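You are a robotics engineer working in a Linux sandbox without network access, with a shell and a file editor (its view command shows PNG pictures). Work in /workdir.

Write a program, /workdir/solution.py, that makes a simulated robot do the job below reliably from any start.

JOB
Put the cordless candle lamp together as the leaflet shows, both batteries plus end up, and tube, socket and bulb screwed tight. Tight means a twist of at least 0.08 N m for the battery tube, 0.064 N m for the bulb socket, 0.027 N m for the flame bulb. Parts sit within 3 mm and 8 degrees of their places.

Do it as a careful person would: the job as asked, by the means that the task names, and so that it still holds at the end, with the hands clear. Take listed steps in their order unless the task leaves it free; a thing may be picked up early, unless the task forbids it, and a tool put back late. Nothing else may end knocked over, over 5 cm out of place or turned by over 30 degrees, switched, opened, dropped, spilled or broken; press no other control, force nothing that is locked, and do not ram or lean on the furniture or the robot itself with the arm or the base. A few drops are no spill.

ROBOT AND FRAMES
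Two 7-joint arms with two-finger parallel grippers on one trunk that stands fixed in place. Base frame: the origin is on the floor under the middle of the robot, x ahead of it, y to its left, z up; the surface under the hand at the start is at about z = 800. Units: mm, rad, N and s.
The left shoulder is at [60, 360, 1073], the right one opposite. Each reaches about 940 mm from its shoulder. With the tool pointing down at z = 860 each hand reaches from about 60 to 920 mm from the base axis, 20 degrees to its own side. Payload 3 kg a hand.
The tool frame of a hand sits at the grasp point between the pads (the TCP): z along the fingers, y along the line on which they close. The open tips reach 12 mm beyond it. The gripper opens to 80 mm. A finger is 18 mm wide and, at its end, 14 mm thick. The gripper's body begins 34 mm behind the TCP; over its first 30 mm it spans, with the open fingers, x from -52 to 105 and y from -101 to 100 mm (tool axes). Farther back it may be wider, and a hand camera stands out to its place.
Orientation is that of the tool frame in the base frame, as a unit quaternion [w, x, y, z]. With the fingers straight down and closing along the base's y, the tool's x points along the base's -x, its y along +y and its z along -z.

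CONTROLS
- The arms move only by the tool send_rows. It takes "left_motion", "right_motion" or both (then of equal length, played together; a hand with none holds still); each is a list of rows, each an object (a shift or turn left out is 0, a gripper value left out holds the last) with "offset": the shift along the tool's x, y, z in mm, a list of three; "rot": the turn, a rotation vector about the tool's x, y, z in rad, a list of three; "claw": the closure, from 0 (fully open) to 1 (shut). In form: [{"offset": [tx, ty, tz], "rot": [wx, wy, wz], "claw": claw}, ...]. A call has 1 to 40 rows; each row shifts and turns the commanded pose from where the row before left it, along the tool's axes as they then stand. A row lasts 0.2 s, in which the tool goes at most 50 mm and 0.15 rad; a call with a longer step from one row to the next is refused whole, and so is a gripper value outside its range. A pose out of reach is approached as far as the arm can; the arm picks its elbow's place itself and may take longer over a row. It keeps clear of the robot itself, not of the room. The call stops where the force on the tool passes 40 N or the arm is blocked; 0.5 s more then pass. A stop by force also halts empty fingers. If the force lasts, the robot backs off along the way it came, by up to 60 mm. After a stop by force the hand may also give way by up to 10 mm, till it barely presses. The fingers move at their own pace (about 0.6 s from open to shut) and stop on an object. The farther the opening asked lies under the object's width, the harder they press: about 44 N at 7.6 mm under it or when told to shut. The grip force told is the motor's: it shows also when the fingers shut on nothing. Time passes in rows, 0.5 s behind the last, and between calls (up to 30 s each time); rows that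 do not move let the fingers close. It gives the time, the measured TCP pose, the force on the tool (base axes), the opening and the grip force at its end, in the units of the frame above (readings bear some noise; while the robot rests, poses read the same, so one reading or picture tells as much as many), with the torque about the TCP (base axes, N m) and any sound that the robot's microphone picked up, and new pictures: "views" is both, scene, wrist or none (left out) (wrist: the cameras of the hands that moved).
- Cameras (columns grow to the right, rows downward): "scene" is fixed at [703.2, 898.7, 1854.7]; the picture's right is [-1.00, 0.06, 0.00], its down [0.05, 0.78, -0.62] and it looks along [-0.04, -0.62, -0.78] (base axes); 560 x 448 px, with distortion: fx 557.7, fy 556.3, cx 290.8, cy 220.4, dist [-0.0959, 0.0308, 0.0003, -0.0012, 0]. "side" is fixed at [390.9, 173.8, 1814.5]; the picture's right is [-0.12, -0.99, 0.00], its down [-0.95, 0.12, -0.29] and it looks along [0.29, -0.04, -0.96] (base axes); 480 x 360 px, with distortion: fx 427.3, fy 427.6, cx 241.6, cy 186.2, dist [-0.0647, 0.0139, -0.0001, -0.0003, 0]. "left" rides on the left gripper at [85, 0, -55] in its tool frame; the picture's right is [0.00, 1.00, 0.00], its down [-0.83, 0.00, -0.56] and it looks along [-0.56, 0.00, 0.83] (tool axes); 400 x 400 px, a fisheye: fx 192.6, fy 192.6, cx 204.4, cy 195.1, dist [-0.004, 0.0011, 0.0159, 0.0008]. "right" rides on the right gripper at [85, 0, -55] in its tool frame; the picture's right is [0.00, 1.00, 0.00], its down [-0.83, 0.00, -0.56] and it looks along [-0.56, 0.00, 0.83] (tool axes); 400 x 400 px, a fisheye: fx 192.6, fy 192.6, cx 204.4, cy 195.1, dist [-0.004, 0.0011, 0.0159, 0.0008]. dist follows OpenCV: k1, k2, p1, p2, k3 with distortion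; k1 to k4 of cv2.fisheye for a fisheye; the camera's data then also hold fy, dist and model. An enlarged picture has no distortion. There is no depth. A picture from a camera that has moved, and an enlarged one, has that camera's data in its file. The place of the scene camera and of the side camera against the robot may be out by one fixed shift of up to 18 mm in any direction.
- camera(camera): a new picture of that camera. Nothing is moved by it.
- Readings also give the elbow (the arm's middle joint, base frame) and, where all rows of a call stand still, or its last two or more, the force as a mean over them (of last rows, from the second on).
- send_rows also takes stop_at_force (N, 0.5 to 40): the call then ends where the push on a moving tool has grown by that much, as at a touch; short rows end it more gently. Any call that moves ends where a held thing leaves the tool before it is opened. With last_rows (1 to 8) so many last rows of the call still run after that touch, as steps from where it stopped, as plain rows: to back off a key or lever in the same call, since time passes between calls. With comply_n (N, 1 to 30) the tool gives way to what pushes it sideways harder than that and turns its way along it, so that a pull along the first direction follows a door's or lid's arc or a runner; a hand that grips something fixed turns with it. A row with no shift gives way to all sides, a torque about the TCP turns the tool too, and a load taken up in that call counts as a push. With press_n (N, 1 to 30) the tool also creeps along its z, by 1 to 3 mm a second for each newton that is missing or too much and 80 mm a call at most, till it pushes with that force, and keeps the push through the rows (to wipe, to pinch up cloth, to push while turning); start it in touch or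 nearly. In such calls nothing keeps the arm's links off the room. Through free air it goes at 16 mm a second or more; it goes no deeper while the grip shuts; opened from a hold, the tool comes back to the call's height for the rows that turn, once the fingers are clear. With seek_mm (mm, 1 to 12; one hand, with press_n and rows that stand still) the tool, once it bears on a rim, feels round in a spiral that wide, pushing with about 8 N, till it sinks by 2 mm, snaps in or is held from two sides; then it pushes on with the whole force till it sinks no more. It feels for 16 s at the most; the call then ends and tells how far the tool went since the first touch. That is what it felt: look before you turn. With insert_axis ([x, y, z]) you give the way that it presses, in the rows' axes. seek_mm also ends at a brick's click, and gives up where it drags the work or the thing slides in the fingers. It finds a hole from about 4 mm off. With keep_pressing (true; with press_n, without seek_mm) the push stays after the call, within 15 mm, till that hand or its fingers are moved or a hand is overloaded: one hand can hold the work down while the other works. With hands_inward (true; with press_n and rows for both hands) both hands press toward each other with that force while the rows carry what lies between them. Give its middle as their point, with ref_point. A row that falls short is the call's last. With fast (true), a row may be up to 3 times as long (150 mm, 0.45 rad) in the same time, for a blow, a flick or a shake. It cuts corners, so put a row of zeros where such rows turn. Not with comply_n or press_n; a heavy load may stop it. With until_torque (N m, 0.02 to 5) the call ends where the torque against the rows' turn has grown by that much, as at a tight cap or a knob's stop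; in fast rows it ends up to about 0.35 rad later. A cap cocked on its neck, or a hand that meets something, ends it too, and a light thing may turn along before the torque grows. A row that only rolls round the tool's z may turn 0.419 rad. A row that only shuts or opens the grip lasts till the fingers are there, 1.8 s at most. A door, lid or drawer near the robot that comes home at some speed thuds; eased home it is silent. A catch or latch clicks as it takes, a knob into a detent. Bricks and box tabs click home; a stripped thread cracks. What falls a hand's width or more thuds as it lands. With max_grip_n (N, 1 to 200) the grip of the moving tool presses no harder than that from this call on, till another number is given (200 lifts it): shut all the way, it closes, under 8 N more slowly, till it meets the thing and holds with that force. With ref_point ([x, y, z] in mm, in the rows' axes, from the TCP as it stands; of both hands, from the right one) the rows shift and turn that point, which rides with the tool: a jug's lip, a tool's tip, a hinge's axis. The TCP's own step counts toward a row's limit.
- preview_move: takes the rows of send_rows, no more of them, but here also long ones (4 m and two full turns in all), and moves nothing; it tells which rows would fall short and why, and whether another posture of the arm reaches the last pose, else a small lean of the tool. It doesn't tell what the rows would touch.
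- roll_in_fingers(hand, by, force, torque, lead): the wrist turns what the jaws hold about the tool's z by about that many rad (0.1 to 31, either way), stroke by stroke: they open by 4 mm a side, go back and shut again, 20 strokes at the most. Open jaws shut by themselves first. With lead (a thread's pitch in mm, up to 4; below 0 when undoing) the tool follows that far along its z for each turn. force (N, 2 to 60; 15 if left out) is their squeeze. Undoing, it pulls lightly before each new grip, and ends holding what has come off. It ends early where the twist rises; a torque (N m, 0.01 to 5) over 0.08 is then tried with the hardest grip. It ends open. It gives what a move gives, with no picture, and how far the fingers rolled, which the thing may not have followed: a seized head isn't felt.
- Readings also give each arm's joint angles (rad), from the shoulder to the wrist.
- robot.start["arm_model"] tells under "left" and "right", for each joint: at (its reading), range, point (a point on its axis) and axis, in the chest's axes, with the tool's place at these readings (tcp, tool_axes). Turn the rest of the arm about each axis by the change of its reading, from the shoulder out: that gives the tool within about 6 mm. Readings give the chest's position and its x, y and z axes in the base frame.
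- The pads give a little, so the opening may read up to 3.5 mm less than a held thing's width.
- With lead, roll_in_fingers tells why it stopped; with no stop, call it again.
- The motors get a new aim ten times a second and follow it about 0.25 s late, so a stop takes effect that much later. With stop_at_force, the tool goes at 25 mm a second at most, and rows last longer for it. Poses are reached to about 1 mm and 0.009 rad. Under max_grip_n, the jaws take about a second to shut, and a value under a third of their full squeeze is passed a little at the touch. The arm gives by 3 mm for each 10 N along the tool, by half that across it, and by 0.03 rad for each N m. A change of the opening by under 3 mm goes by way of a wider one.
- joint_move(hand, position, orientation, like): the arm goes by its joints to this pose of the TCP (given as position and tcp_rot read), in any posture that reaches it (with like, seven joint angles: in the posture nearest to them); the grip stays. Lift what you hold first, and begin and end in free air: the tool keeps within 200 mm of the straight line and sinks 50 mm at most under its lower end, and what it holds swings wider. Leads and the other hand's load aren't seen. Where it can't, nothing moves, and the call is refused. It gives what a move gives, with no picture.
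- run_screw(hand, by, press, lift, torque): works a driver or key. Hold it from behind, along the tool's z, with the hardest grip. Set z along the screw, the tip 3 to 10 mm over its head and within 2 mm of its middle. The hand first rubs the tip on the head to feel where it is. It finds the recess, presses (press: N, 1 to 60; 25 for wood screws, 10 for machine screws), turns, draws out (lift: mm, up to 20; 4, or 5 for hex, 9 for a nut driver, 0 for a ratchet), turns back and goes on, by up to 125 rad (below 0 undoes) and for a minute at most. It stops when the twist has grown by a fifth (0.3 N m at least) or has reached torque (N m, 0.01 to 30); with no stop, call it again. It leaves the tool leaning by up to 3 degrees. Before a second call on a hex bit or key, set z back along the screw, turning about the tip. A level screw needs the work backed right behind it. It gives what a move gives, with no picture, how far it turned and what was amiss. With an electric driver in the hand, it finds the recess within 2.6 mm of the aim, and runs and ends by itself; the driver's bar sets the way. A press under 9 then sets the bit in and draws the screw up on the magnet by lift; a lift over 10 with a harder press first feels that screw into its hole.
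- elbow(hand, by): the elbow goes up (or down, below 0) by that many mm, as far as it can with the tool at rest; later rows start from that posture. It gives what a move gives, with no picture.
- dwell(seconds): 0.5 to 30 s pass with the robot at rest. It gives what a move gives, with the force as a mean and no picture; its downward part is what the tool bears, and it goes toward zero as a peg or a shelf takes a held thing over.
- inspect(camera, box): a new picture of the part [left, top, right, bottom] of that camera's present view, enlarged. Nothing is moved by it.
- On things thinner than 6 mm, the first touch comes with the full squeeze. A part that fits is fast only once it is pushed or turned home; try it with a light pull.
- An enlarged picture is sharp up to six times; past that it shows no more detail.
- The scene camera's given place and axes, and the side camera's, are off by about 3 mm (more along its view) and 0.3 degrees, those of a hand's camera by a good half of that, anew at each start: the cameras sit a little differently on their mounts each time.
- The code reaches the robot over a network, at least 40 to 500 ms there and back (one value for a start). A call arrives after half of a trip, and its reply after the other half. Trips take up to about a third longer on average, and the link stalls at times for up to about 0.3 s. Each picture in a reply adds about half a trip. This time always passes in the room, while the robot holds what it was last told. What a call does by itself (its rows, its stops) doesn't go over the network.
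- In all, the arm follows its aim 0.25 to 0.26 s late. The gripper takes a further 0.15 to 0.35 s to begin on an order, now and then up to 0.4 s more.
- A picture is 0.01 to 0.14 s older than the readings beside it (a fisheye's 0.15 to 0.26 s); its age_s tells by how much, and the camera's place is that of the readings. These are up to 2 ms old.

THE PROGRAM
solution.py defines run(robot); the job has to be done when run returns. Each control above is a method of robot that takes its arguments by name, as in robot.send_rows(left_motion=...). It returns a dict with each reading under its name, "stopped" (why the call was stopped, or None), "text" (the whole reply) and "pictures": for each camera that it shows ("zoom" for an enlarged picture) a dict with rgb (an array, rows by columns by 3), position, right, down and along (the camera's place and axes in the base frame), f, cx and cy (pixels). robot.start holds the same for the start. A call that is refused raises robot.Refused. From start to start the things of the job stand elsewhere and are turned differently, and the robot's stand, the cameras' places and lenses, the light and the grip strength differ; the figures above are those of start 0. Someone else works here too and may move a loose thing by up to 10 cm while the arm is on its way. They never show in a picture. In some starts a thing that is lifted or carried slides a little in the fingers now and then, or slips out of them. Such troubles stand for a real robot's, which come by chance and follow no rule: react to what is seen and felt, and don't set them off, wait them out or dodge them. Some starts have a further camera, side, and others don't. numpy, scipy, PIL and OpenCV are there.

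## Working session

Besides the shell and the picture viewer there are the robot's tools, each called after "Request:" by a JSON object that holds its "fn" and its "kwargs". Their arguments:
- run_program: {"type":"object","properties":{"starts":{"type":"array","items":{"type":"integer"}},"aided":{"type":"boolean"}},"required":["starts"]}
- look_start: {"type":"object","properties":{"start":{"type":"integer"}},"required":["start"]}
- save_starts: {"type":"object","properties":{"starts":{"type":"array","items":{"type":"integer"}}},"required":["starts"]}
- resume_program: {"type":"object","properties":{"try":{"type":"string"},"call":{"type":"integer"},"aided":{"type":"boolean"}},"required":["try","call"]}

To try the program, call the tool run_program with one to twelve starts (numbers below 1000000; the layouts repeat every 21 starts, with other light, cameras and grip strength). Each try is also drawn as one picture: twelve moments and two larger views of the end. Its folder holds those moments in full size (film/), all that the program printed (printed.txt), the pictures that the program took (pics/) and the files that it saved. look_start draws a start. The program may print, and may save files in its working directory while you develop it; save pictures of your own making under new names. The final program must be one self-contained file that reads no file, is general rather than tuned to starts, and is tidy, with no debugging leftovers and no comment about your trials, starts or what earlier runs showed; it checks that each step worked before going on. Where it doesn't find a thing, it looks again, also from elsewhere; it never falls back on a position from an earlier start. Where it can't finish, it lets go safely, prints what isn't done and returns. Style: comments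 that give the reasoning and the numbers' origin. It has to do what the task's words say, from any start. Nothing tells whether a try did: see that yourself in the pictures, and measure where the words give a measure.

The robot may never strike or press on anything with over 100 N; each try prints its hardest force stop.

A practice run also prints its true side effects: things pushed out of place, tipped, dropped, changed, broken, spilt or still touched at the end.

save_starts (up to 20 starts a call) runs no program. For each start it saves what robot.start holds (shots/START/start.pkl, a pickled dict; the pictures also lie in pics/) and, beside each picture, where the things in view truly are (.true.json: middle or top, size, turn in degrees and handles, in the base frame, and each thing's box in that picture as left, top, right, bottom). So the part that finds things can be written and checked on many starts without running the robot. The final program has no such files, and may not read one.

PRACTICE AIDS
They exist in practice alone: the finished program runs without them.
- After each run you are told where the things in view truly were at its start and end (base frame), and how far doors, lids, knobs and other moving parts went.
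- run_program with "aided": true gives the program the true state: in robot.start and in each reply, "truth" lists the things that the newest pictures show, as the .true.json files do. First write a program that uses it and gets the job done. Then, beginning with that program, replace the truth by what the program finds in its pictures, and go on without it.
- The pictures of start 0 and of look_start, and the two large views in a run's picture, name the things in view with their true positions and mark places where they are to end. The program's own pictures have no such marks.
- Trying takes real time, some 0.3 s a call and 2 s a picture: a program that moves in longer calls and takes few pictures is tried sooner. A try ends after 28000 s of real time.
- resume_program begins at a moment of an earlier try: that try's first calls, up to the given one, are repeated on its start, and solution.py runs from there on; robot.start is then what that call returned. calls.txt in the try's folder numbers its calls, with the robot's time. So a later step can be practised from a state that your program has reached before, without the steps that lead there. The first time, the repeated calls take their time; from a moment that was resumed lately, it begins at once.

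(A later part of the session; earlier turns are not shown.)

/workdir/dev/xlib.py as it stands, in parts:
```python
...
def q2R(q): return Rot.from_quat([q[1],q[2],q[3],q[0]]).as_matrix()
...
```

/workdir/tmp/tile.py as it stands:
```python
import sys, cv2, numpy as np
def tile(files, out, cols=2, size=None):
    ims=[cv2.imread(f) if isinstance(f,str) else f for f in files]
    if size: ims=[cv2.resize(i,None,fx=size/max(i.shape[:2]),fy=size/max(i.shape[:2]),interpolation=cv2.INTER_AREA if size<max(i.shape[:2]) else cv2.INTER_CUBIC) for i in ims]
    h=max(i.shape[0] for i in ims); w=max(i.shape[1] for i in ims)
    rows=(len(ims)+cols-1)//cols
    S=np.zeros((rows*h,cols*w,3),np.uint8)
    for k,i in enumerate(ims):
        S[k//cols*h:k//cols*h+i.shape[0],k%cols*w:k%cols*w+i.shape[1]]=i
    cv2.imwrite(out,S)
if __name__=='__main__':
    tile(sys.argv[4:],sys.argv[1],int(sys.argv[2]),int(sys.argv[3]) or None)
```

View /workdir/tmp/a.png

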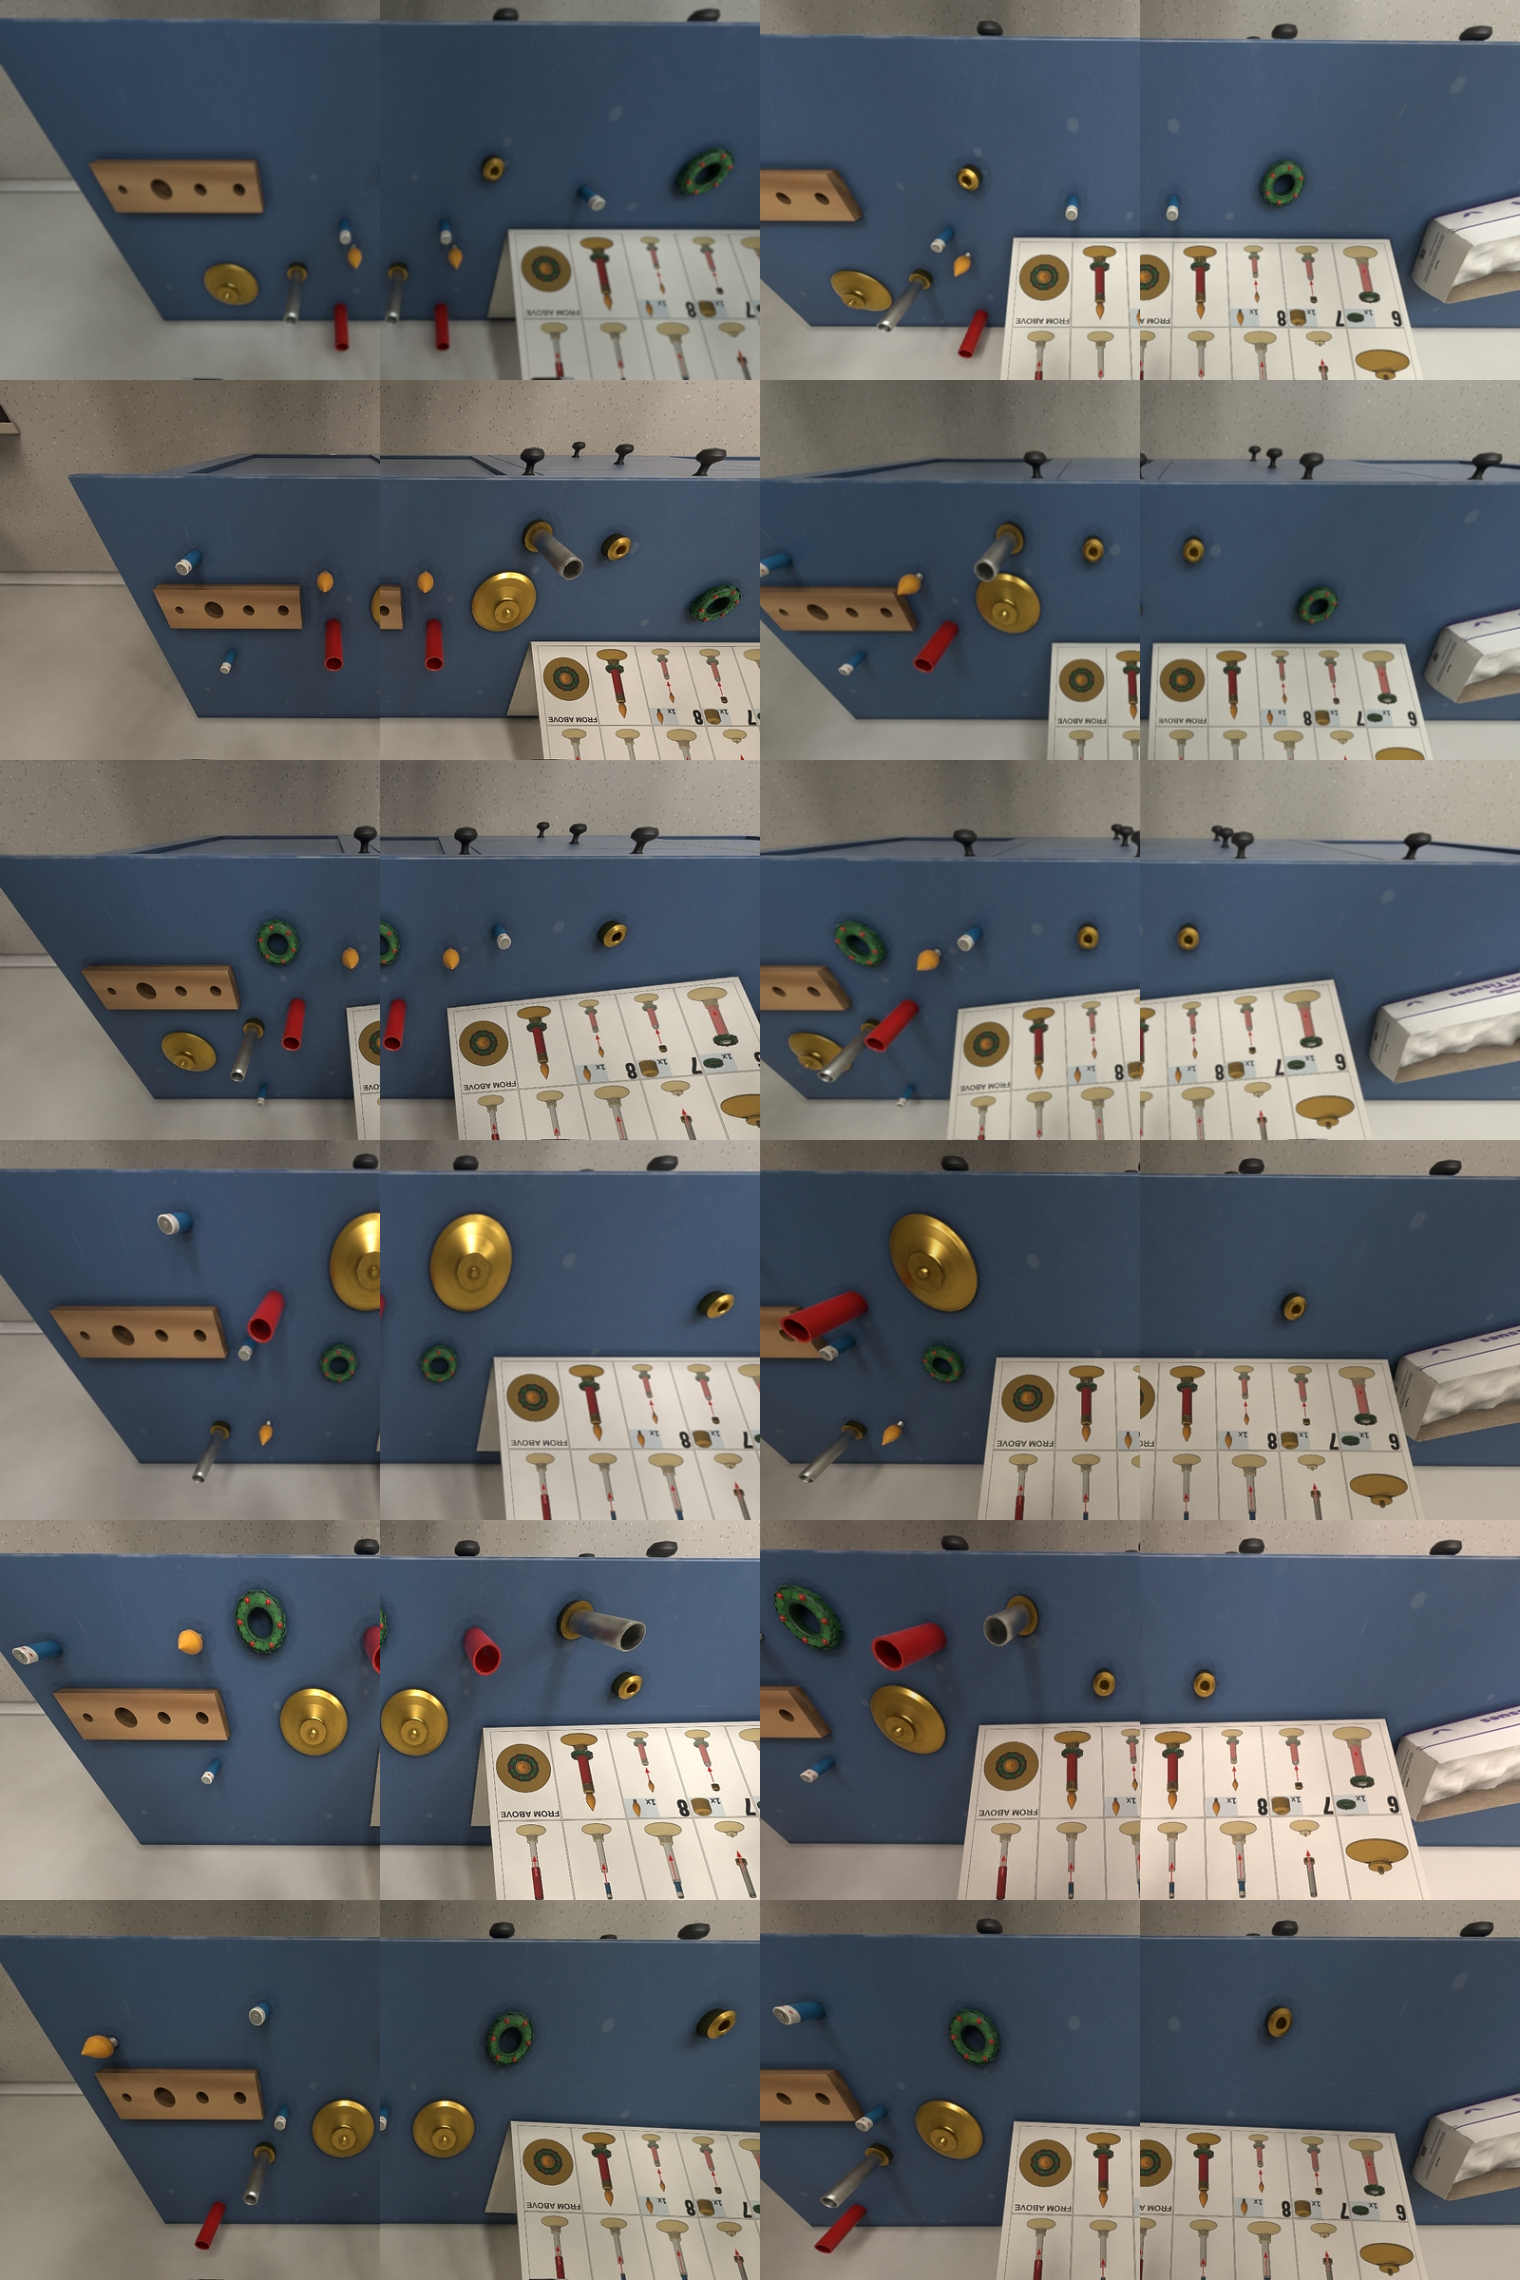

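View /workdir/tmp/b.png

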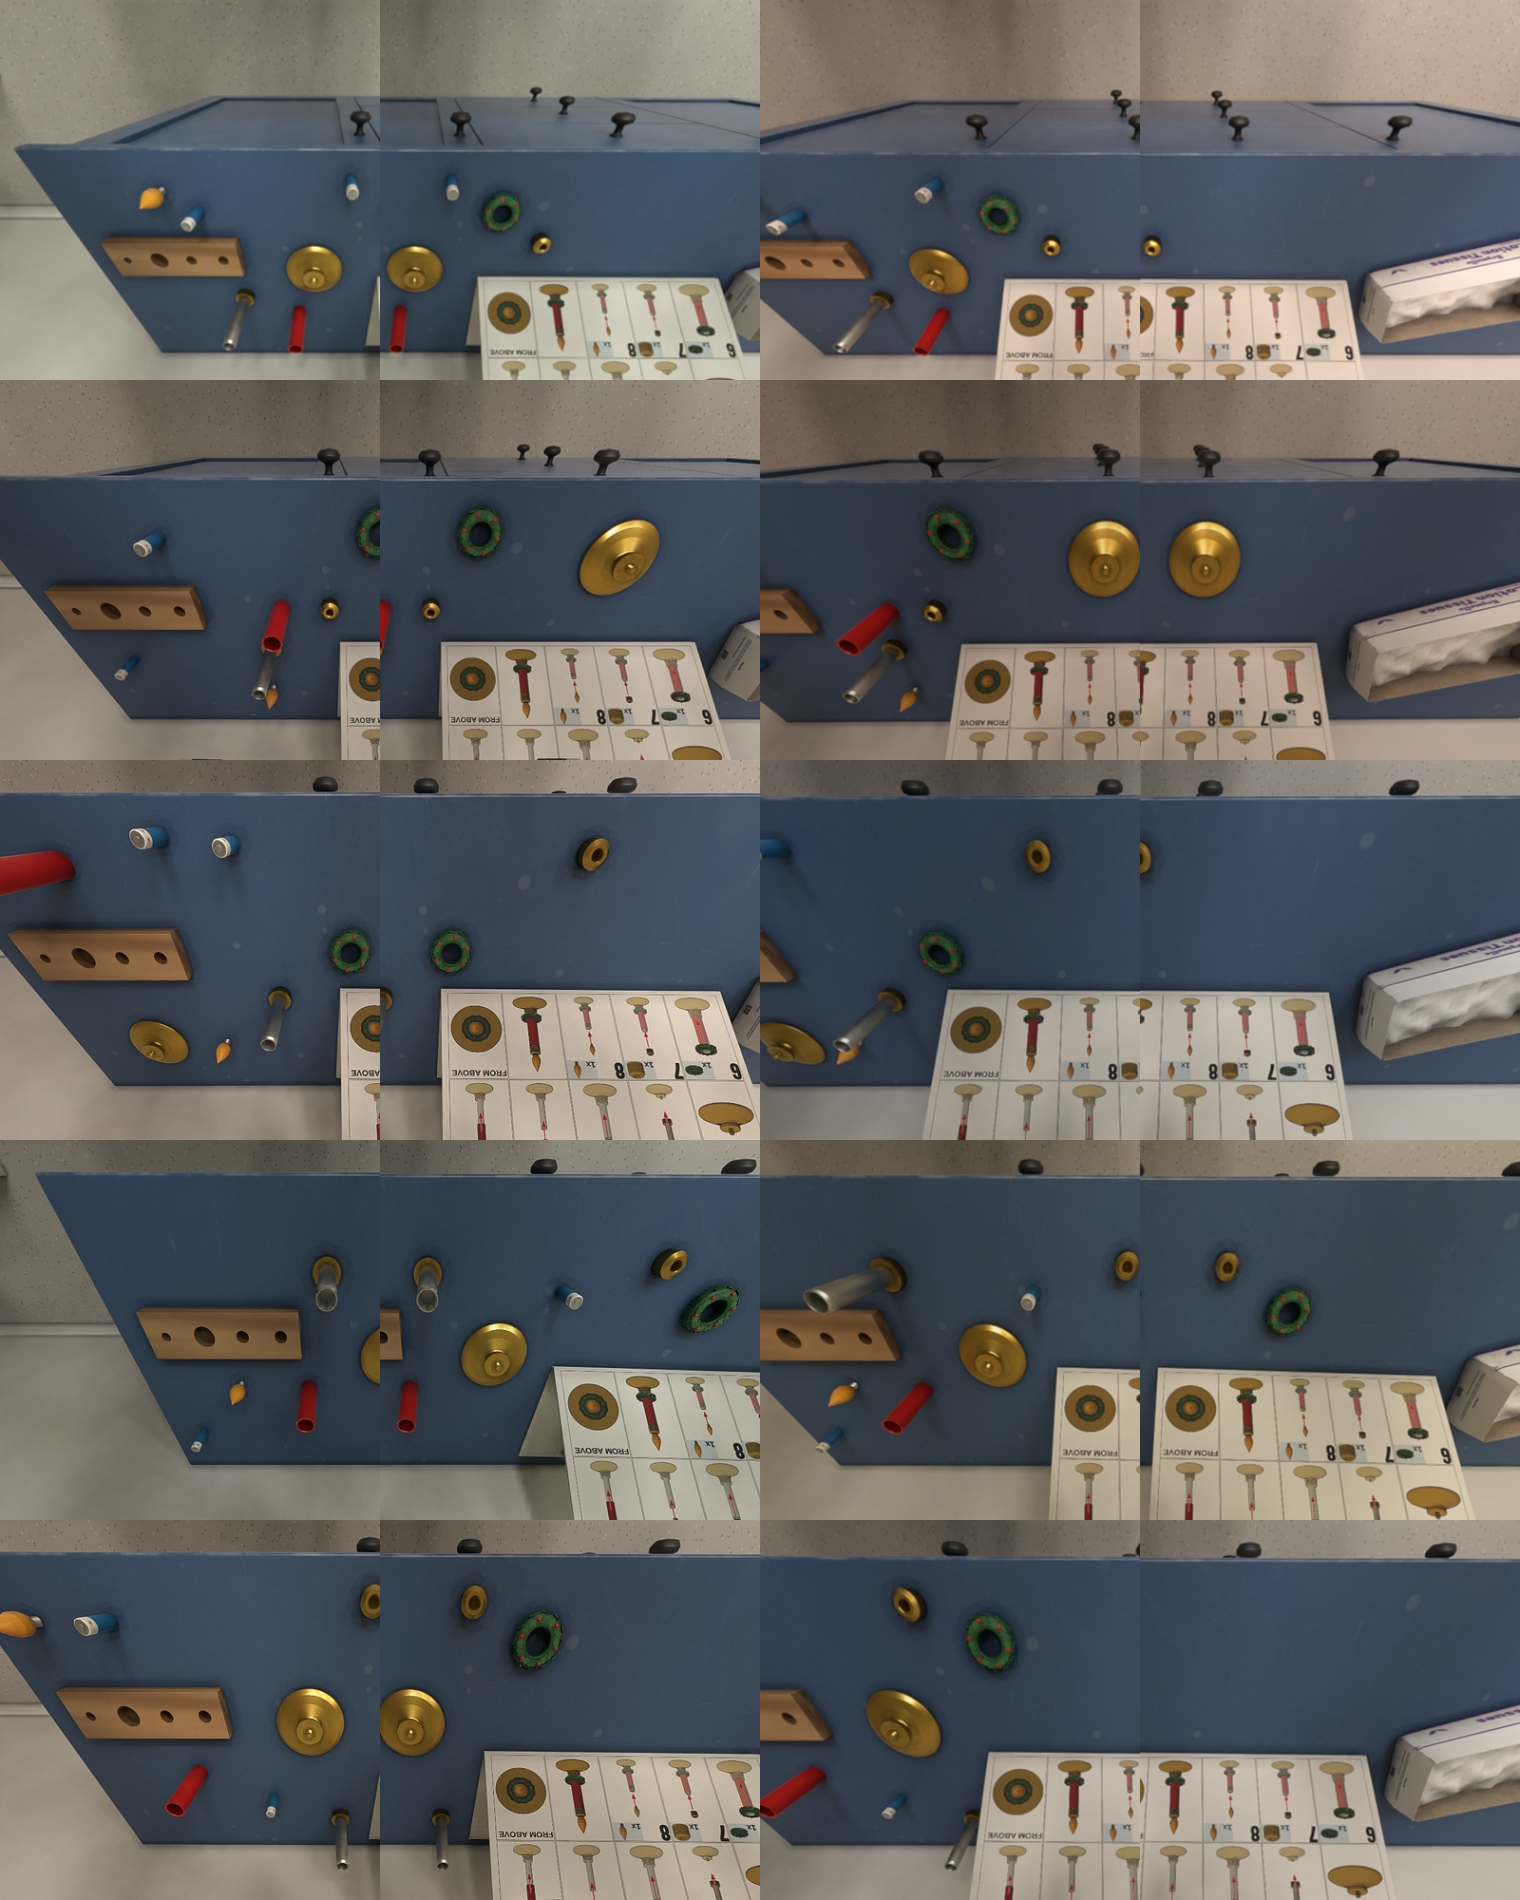

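```bash
cd /workdir; cat > tmp/v2.py <<'E'
import pickle,sys,cv2,numpy as np
sys.path.insert(0,'tmp');sys.path.insert(0,'dev')
from tile import tile
from xlib import *
D=pickle.load(open('runs/013_start21/data.pkl','rb'))
for s in range(21,27):
  DD=pickle.load(open(f'runs/013_start{s}/data.pkl','rb'))
  for i in (3,8,12,14):
    d=DD[i];p=d['pic'];R=d['R']
    print(s,d['side'],d['w'],(p['position']-d['p'])@R,np.round(np.array(p['along'])@R,4).tolist(),np.round(np.array(p['right'])@R,4).tolist(),DD[0 if i<9 else 9]['pic']['f'])
ims=[cv2.resize(D[i]['pic']['rgb'][:,:,::-1],None,fx=2,fy=2,interpolation=cv2.INTER_CUBIC) for i in (3,8)]
ims=[(255*(i/255.)**0.6).astype(np.uint8) for i in ims]
tile(ims,'tmp/a.png',2)
E
python tmp/v2.py
```

```text
21 right 80.1 [ 83.93  -0.48 -55.24] [-0.5644, 0.002, 0.8255] [-0.0001, 1.0, -0.0023] 192.6
21 right 0.0 [ 83.75  -0.4  -55.38] [-0.5614, -0.0005, 0.8276] [-0.0014, 1.0, -0.0005] 192.6
21 left 80.2 [ 83.63   1.58 -55.  ] [-0.5634, 0.001, 0.8263] [-0.0, 1.0, -0.0015] 192.6
21 left 0.0 [ 84.03   0.88 -54.46] [-0.5633, 0.001, 0.8263] [-0.0001, 1.0, -0.0015] 192.6
22 right 80.1 [ 86.59  -0.62 -55.27] [-0.5634, 0.0019, 0.8262] [0.0007, 1.0, -0.0018] 192.6
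22 right 0.0 [ 86.01  -0.44 -55.68] [-0.5635, 0.0007, 0.8261] [-0.0007, 1.0, -0.0012] 192.6
22 left 79.9 [ 85.03  -0.86 -55.32] [-0.5619, 0.0004, 0.8271] [-0.0009, 1.0, -0.0012] 192.6
22 left 0.0 [ 85.11  -1.26 -54.83] [-0.5619, 0.002, 0.8272] [-0.001, 1.0, -0.0032] 192.6
23 right 79.6 [ 83.26  -0.82 -55.29] [-0.5613, 0.0018, 0.8276] [0.0014, 1.0, -0.0012] 192.6
23 right 0.0 [ 83.57  -0.72 -55.24] [-0.561, 0.0019, 0.8278] [0.0011, 1.0, -0.0015] 192.6
23 left 80.0 [ 83.98   1.22 -54.52] [-0.561, 0.0009, 0.8278] [0.0016, 1.0, -0.0] 192.6
23 left 0.0 [ 83.86   0.82 -54.6 ] [-0.5609, 0.0009, 0.8278] [0.0015, 1.0, -0.0001] 192.6
24 right 79.8 [ 83.68   0.23 -55.08] [-0.5621, -0.0008, 0.827] [-0.0005, 1.0, 0.0006] 192.6
24 right 0.0 [ 83.75   0.03 -55.38] [-0.5603, -0.0006, 0.8283] [-0.0003, 1.0, 0.0006] 192.6
24 left 80.0 [ 84.58   0.88 -54.44] [-0.5604, -0.0006, 0.8283] [-0.0003, 1.0, 0.0004] 192.6
24 left 0.0 [ 84.46   0.96 -54.52] [-0.5605, -0.0018, 0.8282] [-0.0023, 1.0, 0.0006] 192.6
25 right 79.9 [ 84.74  -0.48 -54.94] [-0.5634, 0.0004, 0.8261] [-0.0003, 1.0, -0.0007] 192.6
25 right 0.0 [ 84.47  -1.08 -55.3 ] [-0.5634, 0.0005, 0.8262] [-0.0002, 1.0, -0.0007] 192.6
25 left 80.2 [ 83.96   0.46 -54.62] [-0.5614, 0.001, 0.8275] [-0.001, 1.0, -0.0018] 192.6
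25 left 0.1 [ 83.96   0.36 -54.62] [-0.5614, 0.0009, 0.8276] [-0.001, 1.0, -0.0018] 192.6
26 right 80.0 [ 84.59  -0.42 -55.55] [-0.5629, 0.0, 0.8266] [-0.0003, 1.0, -0.0002] 192.6
26 right 0.0 [ 84.04  -1.02 -55.34] [-0.5609, -0.0002, 0.8278] [-0.0006, 1.0, -0.0001] 192.6
26 left 80.0 [ 84.07   0.36 -54.54] [-0.5609, 0.0001, 0.8279] [-0.0005, 1.0, -0.0007] 192.6
26 left 0.0 [ 83.78   0.23 -54.48] [-0.5608, -0.0006, 0.828] [-0.0008, 1.0, 0.0001] 192.6
```

View /workdir/tmp/a.png

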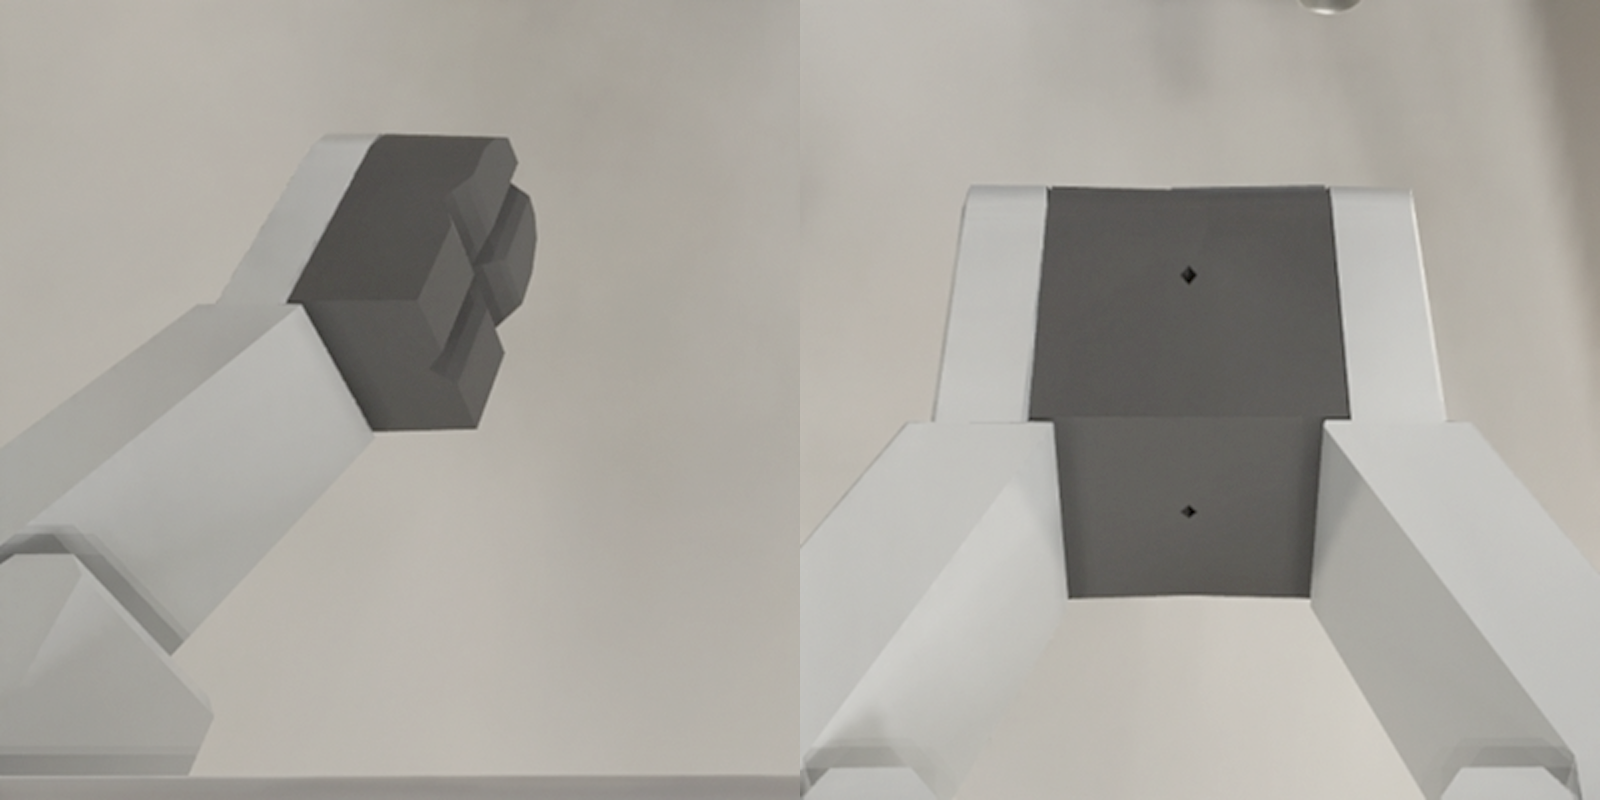

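```bash
cd /workdir; cat > tmp/v2.py <<'E'
import pickle,sys,cv2,numpy as np
sys.path.insert(0,'tmp');sys.path.insert(0,'dev')
from xlib import *
for s in range(0,8):
  st=pickle.load(open(f'shots/{s}/start.pkl','rb'))
  for side in('left','right'):
    p=st['pictures'][side];R=q2R(st[side+'_tcp_rot'])
    print(s,side,(np.array(p['position'])-st[side+'_position'])@R,np.round(np.array(p['along'])@R,4).tolist(),np.round(np.array(p['right'])@R,4).tolist(),p['f'],p['cx'],p['cy'],p['dist'])
for s in range(21,25):
  DD=pickle.load(open(f'runs/013_start{s}/data.pkl','rb'))
  for i in (0,5,9):
    d=DD[i];p=d['pic'];R=d['R']
    print(s,d['side'],(p['position']-d['p'])@R,np.round(np.array(p['along'])@R,4).tolist(),np.round(np.array(p['right'])@R,4).tolist(), np.array(DD[i+1]['pic']['position'])-p['position'],np.array(DD[i+2]['pic']['position'])-p['position'])
print(st.keys()); print(st['arm_model']['right']); print(st['text'])
E
python tmp/v2.py
```

```text
0 left [ 85.5  -0.9 -54.4] [-0.563, -0.0018, 0.8265] [-0.0018, 1.0, 0.001] 192.6 204.4 195.1 [-0.    0.    0.02  0.  ]
0 right [ 86.3   0.  -55.4] [-0.5632, -0.0017, 0.8264] [-0.0016, 1.0, 0.0009] 192.6 204.4 195.1 [-0.    0.    0.02  0.  ]
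1 left [ 83.6  -0.7 -54.7] [-0.5626, 0.0012, 0.8267] [0.0003, 1.0, -0.0012] 192.6 204.4 195.1 [-0.    0.    0.02  0.  ]
1 right [ 85.2  -1.8 -55.2] [-0.5625, 0.001, 0.8268] [0.0006, 1.0, -0.0008] 192.6 204.4 195.1 [-0.    0.    0.02  0.  ]
2 left [ 85.2   1.7 -54.6] [-0.5617, 0.0012, 0.8274] [0.0003, 1.0, -0.0012] 192.6 204.4 195.1 [-0.    0.    0.02  0.  ]
2 right [ 83.4   0.8 -55.5] [-0.5618, 0.0012, 0.8273] [0.0002, 1.0, -0.0013] 192.6 204.4 195.1 [-0.    0.    0.02  0.  ]
3 left [ 84.3   -0.77 -54.9 ] [-0.5622, 0.0013, 0.827] [0.0025, 1.0, 0.0001] 192.6 204.4 195.1 [-0.    0.    0.02  0.  ]
3 right [ 85.2  -1.1 -55.5] [-0.5621, 0.0004, 0.8271] [0.0005, 1.0, -0.0002] 192.6 204.4 195.1 [-0.    0.    0.02  0.  ]
4 left [ 85.9  -1.  -54.4] [-0.5626, -0.0003, 0.8267] [-0.0009, 1.0, -0.0003] 192.6 204.4 195.1 [-0.    0.    0.02  0.  ]
4 right [ 86.3   0.3 -55.4] [-0.5625, 0.0001, 0.8269] [-0.0005, 1.0, -0.0005] 192.6 204.4 195.1 [-0.    0.    0.02  0.  ]
5 left [ 86.4    0.13 -54.8 ] [-0.5615, 0.0008, 0.8275] [0.0009, 1.0, -0.0003] 192.6 204.4 195.1 [-0.    0.    0.02  0.  ]
5 right [ 85.5   1.2 -55.6] [-0.5614, -0.0003, 0.8276] [-0.001, 1.0, -0.0004] 192.6 204.4 195.1 [-0.    0.    0.02  0.  ]
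6 left [ 86.4    0.93 -54.7 ] [-0.5622, 0.0016, 0.827] [0.0019, 1.0, -0.0006] 192.6 204.4 195.1 [-0.    0.    0.02  0.  ]
6 right [ 84.8   1.5 -55.5] [-0.5622, 0.0007, 0.8271] [0.0002, 1.0, -0.0008] 192.6 204.4 195.1 [-0.    0.    0.02  0.  ]
7 left [ 83.5    0.53 -54.4 ] [-0.5619, -0.0001, 0.8272] [0.0006, 1.0, 0.0006] 192.6 204.4 195.1 [-0.    0.    0.02  0.  ]
7 right [ 84.2  -0.9 -55.7] [-0.5616, -0.0016, 0.8273] [-0.0013, 1.0, 0.001] 192.6 204.4 195.1 [-0.    0.    0.02  0.  ]
21 right [ 83.82  -0.48 -55.32] [-0.5636, 0.0017, 0.8261] [-0.0001, 1.0, -0.0021] [ 0.   0.1 -0.1] [-0.1  0.  -0.1]
21 right [ 83.65  -0.4  -55.36] [-0.5614, 0.0009, 0.8276] [-0.0015, 1.0, -0.0021] [ 0.  -0.4  0. ] [-0.1 -0.4  0. ]
21 left [ 84.14   1.08 -54.38] [-0.5626, 0.0008, 0.8267] [-0.0013, 1.0, -0.002] [0.3 0.4 0.5] [0.4 0.5 0.8]
22 right [ 86.26  -0.82 -55.42] [-0.5629, 0.0017, 0.8266] [0.0005, 1.0, -0.0018] [-0.2  0.2 -0.2] [-0.3  0.2 -0.2]
22 right [ 86.01  -0.44 -55.68] [-0.5632, 0.0004, 0.8263] [-0.0006, 1.0, -0.0008] [ 0.  -0.2  0. ] [ 0.  -0.3  0. ]
22 left [ 85.16  -1.16 -54.53] [-0.562, 0.0001, 0.8271] [-0.0009, 1.0, -0.0008] [0.  0.2 0.5] [0.  0.2 0.8]
23 right [ 83.37  -0.72 -55.21] [-0.5615, 0.0018, 0.8274] [0.0013, 1.0, -0.0013] [0.1 0.  0.2] [ 0.1 -0.1  0.2]
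23 right [ 83.57  -0.72 -55.24] [-0.561, 0.0018, 0.8279] [0.0014, 1.0, -0.0012] [-0.1  0.2  0.2] [-0.1  0.3  0.1]
23 left [ 83.96   0.82 -54.62] [-0.561, 0.0009, 0.8278] [0.0014, 1.0, -0.0002] [ 0.   0.3 -0.1] [ 0.1  0.3 -0.1]
24 right [ 83.66   0.23 -55.17] [-0.5616, -0.0007, 0.8274] [-0.0001, 1.0, 0.0008] [0.1 0.  0.1] [0.1 0.  0. ]
24 right [ 83.75  -0.07 -55.38] [-0.5604, -0.0009, 0.8282] [-0.0004, 1.0, 0.001] [ 0.  -0.2 -0.2] [-0.1 -0.4 -0.1]
24 left [ 84.46   0.78 -54.52] [-0.5606, -0.0008, 0.8281] [-0.0008, 1.0, 0.0004] [ 0.  -0.1 -0.2] [-0.1  0.1 -0.1]
dict_keys(['stopped', 'text', 'clock', 'left_position', 'left_tcp_rot', 'left_force', 'left_ft_torque', 'left_grip_width', 'left_gripper_force', 'left_joint angles', 'left_elbow', 'right_position', 'right_tcp_rot', 'right_force', 'right_ft_torque', 'right_grip_width', 'right_gripper_force', 'right_joint angles', 'right_elbow', 'chest position', 'chest axes', 'pictures', 'arm_model'])
{'at': [0.12566, -0.35099, 0.09896, 2.28952, 0.0363, 1.20201, 0.20577], 'range': [[-2.86234, 2.86234], [-1.72788, 1.72788], [-2.86234, 2.86234], [0.10472, 3.03687], [-2.86234, 2.86234], [-0.57596, 3.12414], [-3.64774, 2.07694]], 'point': [[60.0, -360.0, 0.0], [60.0, -360.0, 0.0], [-47.8, -373.6, 296.7], [27.6, -355.9, 325.0], [406.8, -273.8, 263.4], [406.8, -273.8, 263.4], [492.9, -255.9, 156.3]], 'axis': [[0.0, 0.0, 1.0], [-0.1253, 0.9921, 0.0], [-0.3412, -0.0431, 0.939], [-0.2166, 0.9757, -0.034], [0.9131, 0.1902, -0.3607], [-0.204, 0.979, -0.0002], [-0.0002, -0.0002, -1.0]], 'slides': [False, False, False, False, False, False, False], 'tcp': [492.9, -255.9, 56.3], 'tool_axes': [[-1.0, 0.0004, 0.0002], [0.0004, 1.0, -0.0002], [-0.0002, -0.0002, -1.0]]}
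clock: 0.0
left_position: [493.7, 207.9, 1065.2]
left_tcp_rot: [0.0, 0.001, 1.0, 0.0]
left_force: [-0.6, -0.8, 0.3]
left_ft_torque: [0.02, 0.01, 0.01]
left_grip_width: 79.6
left_gripper_force: 0.1
left_joint angles: [0.192, -0.258, 0.138, 2.368, 0.04, 1.03, 0.304]
left_elbow: [54.6, 347.8, 1395.6]
right_position: [492.9, -256.3, 1129.3]
right_tcp_rot: [0.0, 0.0, 1.0, 0.0]
right_force: [-0.4, 0.3, 0.5]
right_ft_torque: [0.03, -0.02, -0.03]
right_grip_width: 80.0
right_gripper_force: 0.1
right_joint angles: [0.126, -0.351, 0.099, 2.29, 0.037, 1.203, 0.206]
right_elbow: [25.1, -357.3, 1397.2]
chest position: [0.2, -0.2, 1073.0]
chest axes: [[1.0, -0.0004, 0.0], [0.0004, 1.0, 0.0], [0.0, 0.0, 1.0]]
```

```bash
cd /workdir; ls runs/004_start5 runs/007_start5 runs/009_start5 runs/010_start5 runs/011_start5 runs/002_start7 runs/003_start7| tr '\n' ' '; python tmp/tile.py tmp/a.png 5 320 runs/004_start5/{t0,t1,t2,s0,s1}.png runs/007_start5/{b606,c606,c757,sl,ri,ri1,ri2}.png runs/010_start5/so?.png runs/011_start5/bu?.png
```

```text
runs/002_start7: calls.txt film film.png pics printed.txt solution.py z0.png z1.png z2.png z3.png z4.png z5.png z6.png z7.png zl.png  runs/003_start7: calls.txt film film.png hand0.pkl hand0.png hand1.pkl hand1.png hand2.pkl hand2.png pics printed.txt s0.pkl s0.png s1.pkl s1.png solution.py t0.pkl t0.png t1.pkl t1.png t2.pkl t2.png w0.pkl w0.png w1.pkl w1.png w2.pkl w2.png w3.pkl w3.png  runs/004_start5: calls.txt film film.png l0.pkl l0.png pad0.pkl pad0.png pics printed.txt s0.pkl s0.png s1.pkl s1.png solution.py t0.pkl t0.png t1.pkl t1.png t2.pkl t2.png w0.pkl w0.png w1.pkl w1.png w2.pkl w2.png w3.pkl w3.png  runs/007_start5: b606.pkl b606.png b757.pkl b757.png c606.pkl c606.png c757.pkl c757.png calls.txt film film.png pics printed.txt ri.pkl ri.png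 ri1.pkl ri1.png ri2.pkl ri2.png sl.pkl sl.png sl2.pkl sl2.png solution.py  runs/009_start5: b606.pkl b606.png b757.pkl b757.png c606.pkl c606.png c757.pkl c757.png calls.txt film film.png pics printed.txt ri.pkl ri.png ri2.pkl ri2.png sl2.pkl sl2.png solution.py  runs/010_start5: calls.txt film film.png pics printed.txt s0.pkl s0.png s1.pkl s1.png s2.pkl s2.png so0.pkl so0.png so1.pkl so1.png so2.pkl so2.png so3.pkl so3.png so4.pkl so4.png solution.py  runs/011_start5: bu0.pkl bu0.png bu1.pkl bu1.png bu2.pkl bu2.png bu3.pkl bu3.png bu4.pkl bu4.png calls.txt film film.png pics printed.txt s0.pkl s0.png s1.pkl s1.png s2.pkl s2.png solution.py 
```

View /workdir/tmp/a.png

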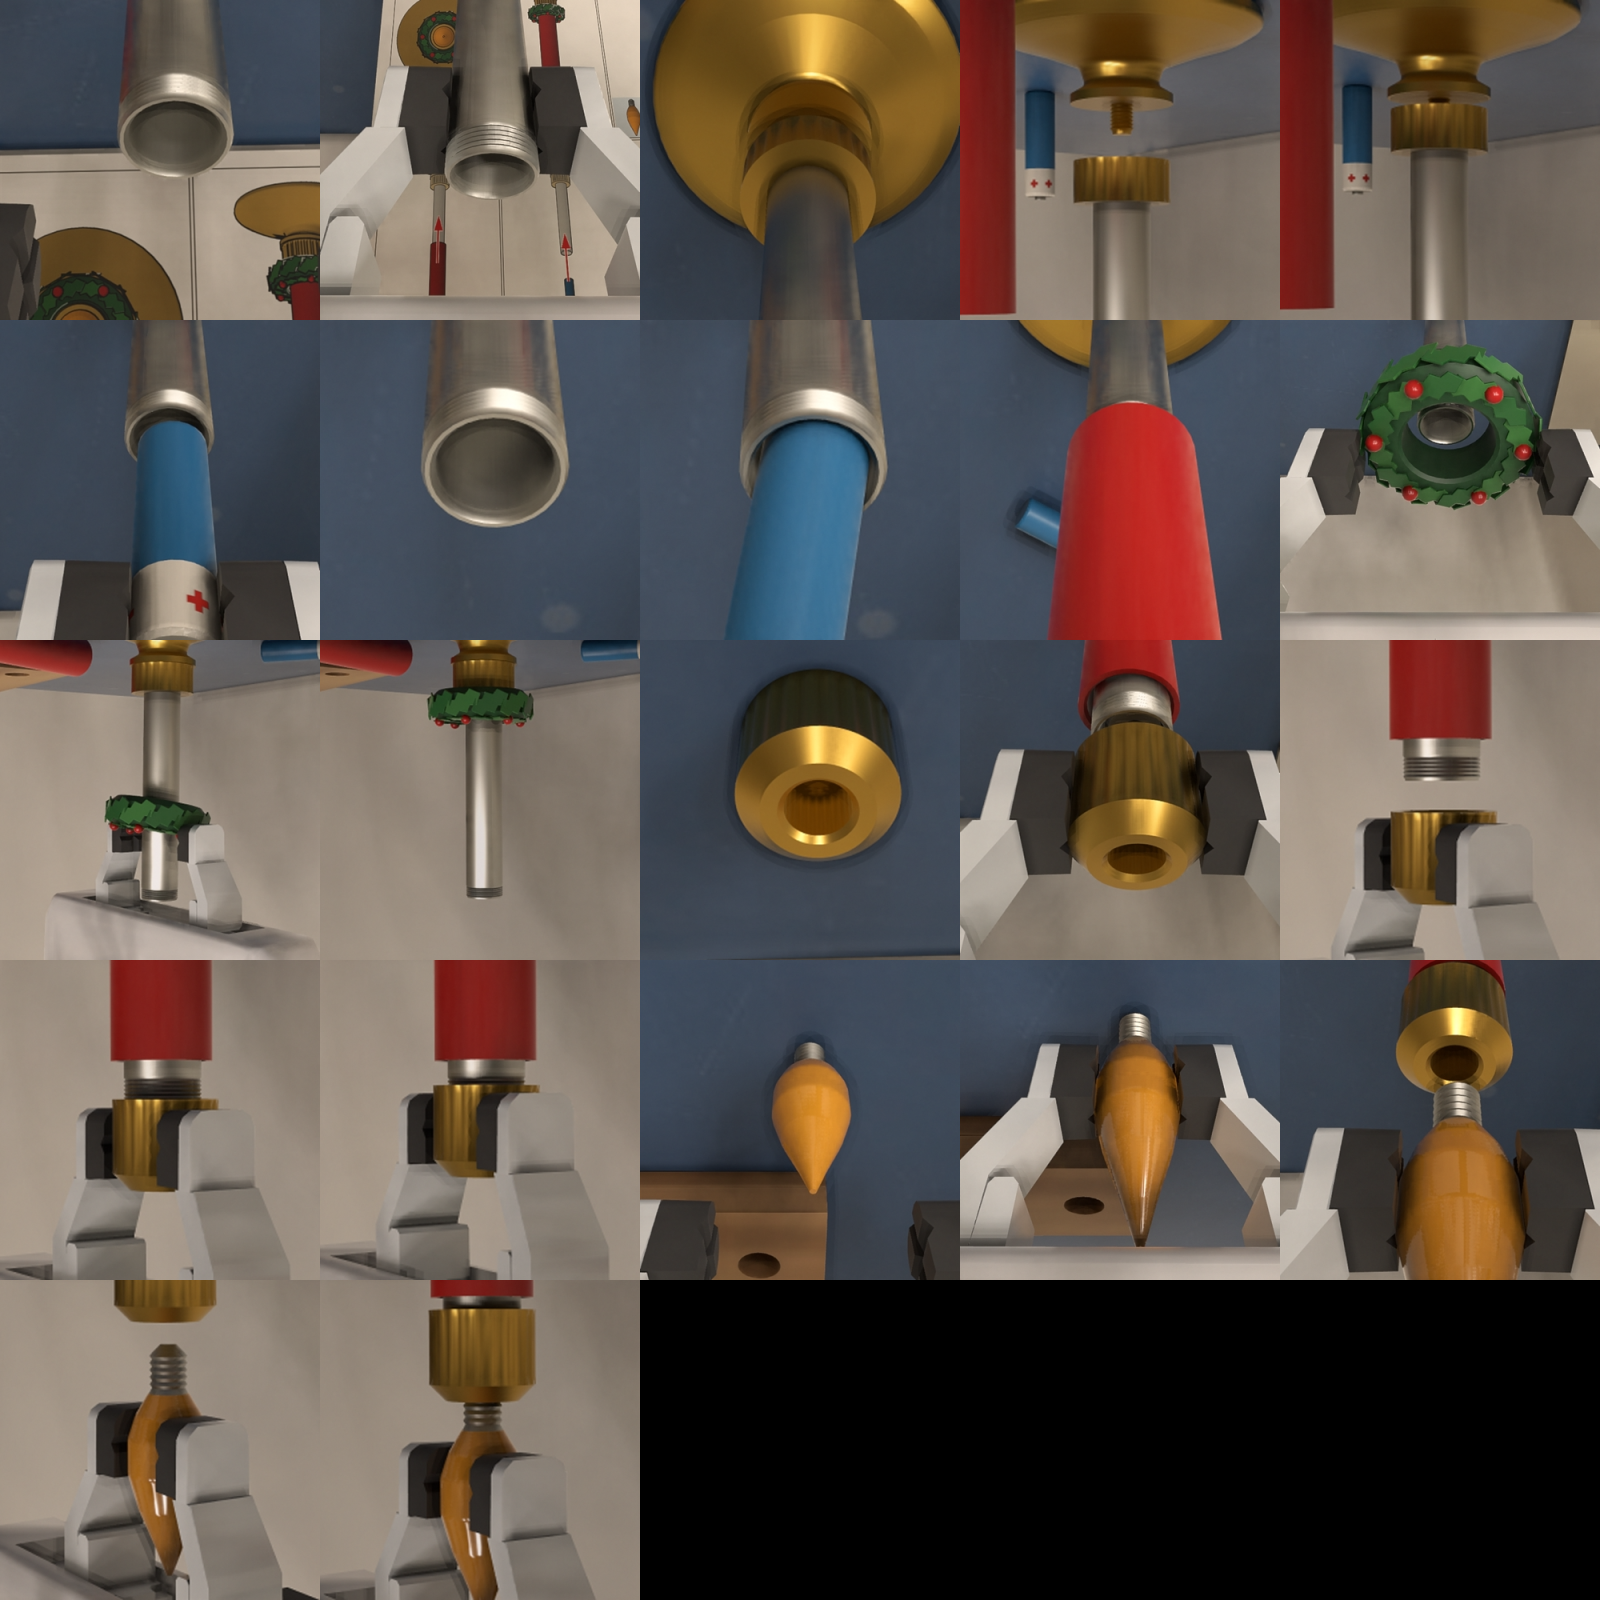

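```bash
cd /workdir; python tmp/tile.py tmp/a.png 3 520 runs/003_start7/{hand0,hand1,hand2}.png runs/004_start5/l0.png runs/003_start7/w{1,2}.png; grep -n hand runs/003_start7/solution.py | head; head -c 1500 runs/003_start7/printed.txt
```

```text
72:    fixed_zoom(robot,'scene','hand0',R.p+[0,0,60],130)
73:    R.go([600,-100,1000],down(0.9)); fixed_zoom(robot,'scene','hand1',R.p+[0,0,60],130)
74:    R.go([600,-100,1000],down(-0.7)); fixed_zoom(robot,'scene','hand2',R.p+[0,0,60],130)
[go [ 450  350 1150]] t=1.8 p=[ 449.9  349.9 1150.1] rv=[-0.004, -0.002, -0.002] F=[-0.1 -0.4 -1.2] T=[0.07, -0.01, 0.02] w=79.6 g=0.1 stop=None ["left joints allow a turn about the tool's z of: [4.712, -3.142]"]
[go [ 600 -100 1000]] t=4.0 p=[ 600.8  -99.2 1000.6] rv=[-0.002, 0.002, -0.002] F=[ 0.3 -0.1 -0.4] T=[-0.01, -0.04, 0.0] w=80.0 g=0.1 stop=None ["right joints allow a turn about the tool's z of: [1.571, -4.712]"]
clock: 4.0
left_position: [449.8, 349.6, 1150.6]
left_tcp_rot: [0.0, 0.001, 1.0, 0.0]
left_force: [-0.8, -0.4, 0.2]
left_ft_torque: [-0.02, -0.01, 0.0]
left_grip_width: 79.6
left_gripper_force: 0.1
left_joint angles: [0.084, -0.534, -0.047, 2.391, -0.026, 1.283, 0.049]
left_elbow: [-27.9, 368.8, 1384.4]
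right_position: [600.8, -99.2, 1000.6]
right_tcp_rot: [-0.001, 0.001, 1.0, -0.001]
right_force: [0.3, -0.1, -0.4]
right_ft_torque: [-0.01, -0.04, 0.0]
right_grip_width: 80.0
right_gripper_force: 0.1
right_joint angles: [0.232, 0.234, 0.23, 1.957, -0.066, 0.96, 0.496]
right_elbow: [203.0, -307.0, 1361.1]
right joints allow a turn about the tool's z of: [1.571, -4.712]
chest position: [-0.1, -0.4, 1073.0]
chest axes: [[1.0, 0.0001, 0.0003], [-0.0001, 1.0, 0.0002], [-0.0003, -0.0002, 1.0]]
[go [ 600 -100 1000]] t=7.0 p=[ 599.4 -100.7  999.5] rv=[0.0, 0.002, 0.904] F=[-0.5  0.9 -0.2] T=[0.01, -0.02, 0.03] w=80.0 g=0.1 stop=None ["right joints allow a turn about the tool's z of: [2.443, -3.316]"]
[go [ 600 -100 1000]] t=11.0 p=[600.2 -99.3 999.5] rv=[0.002, 0.0, -
```

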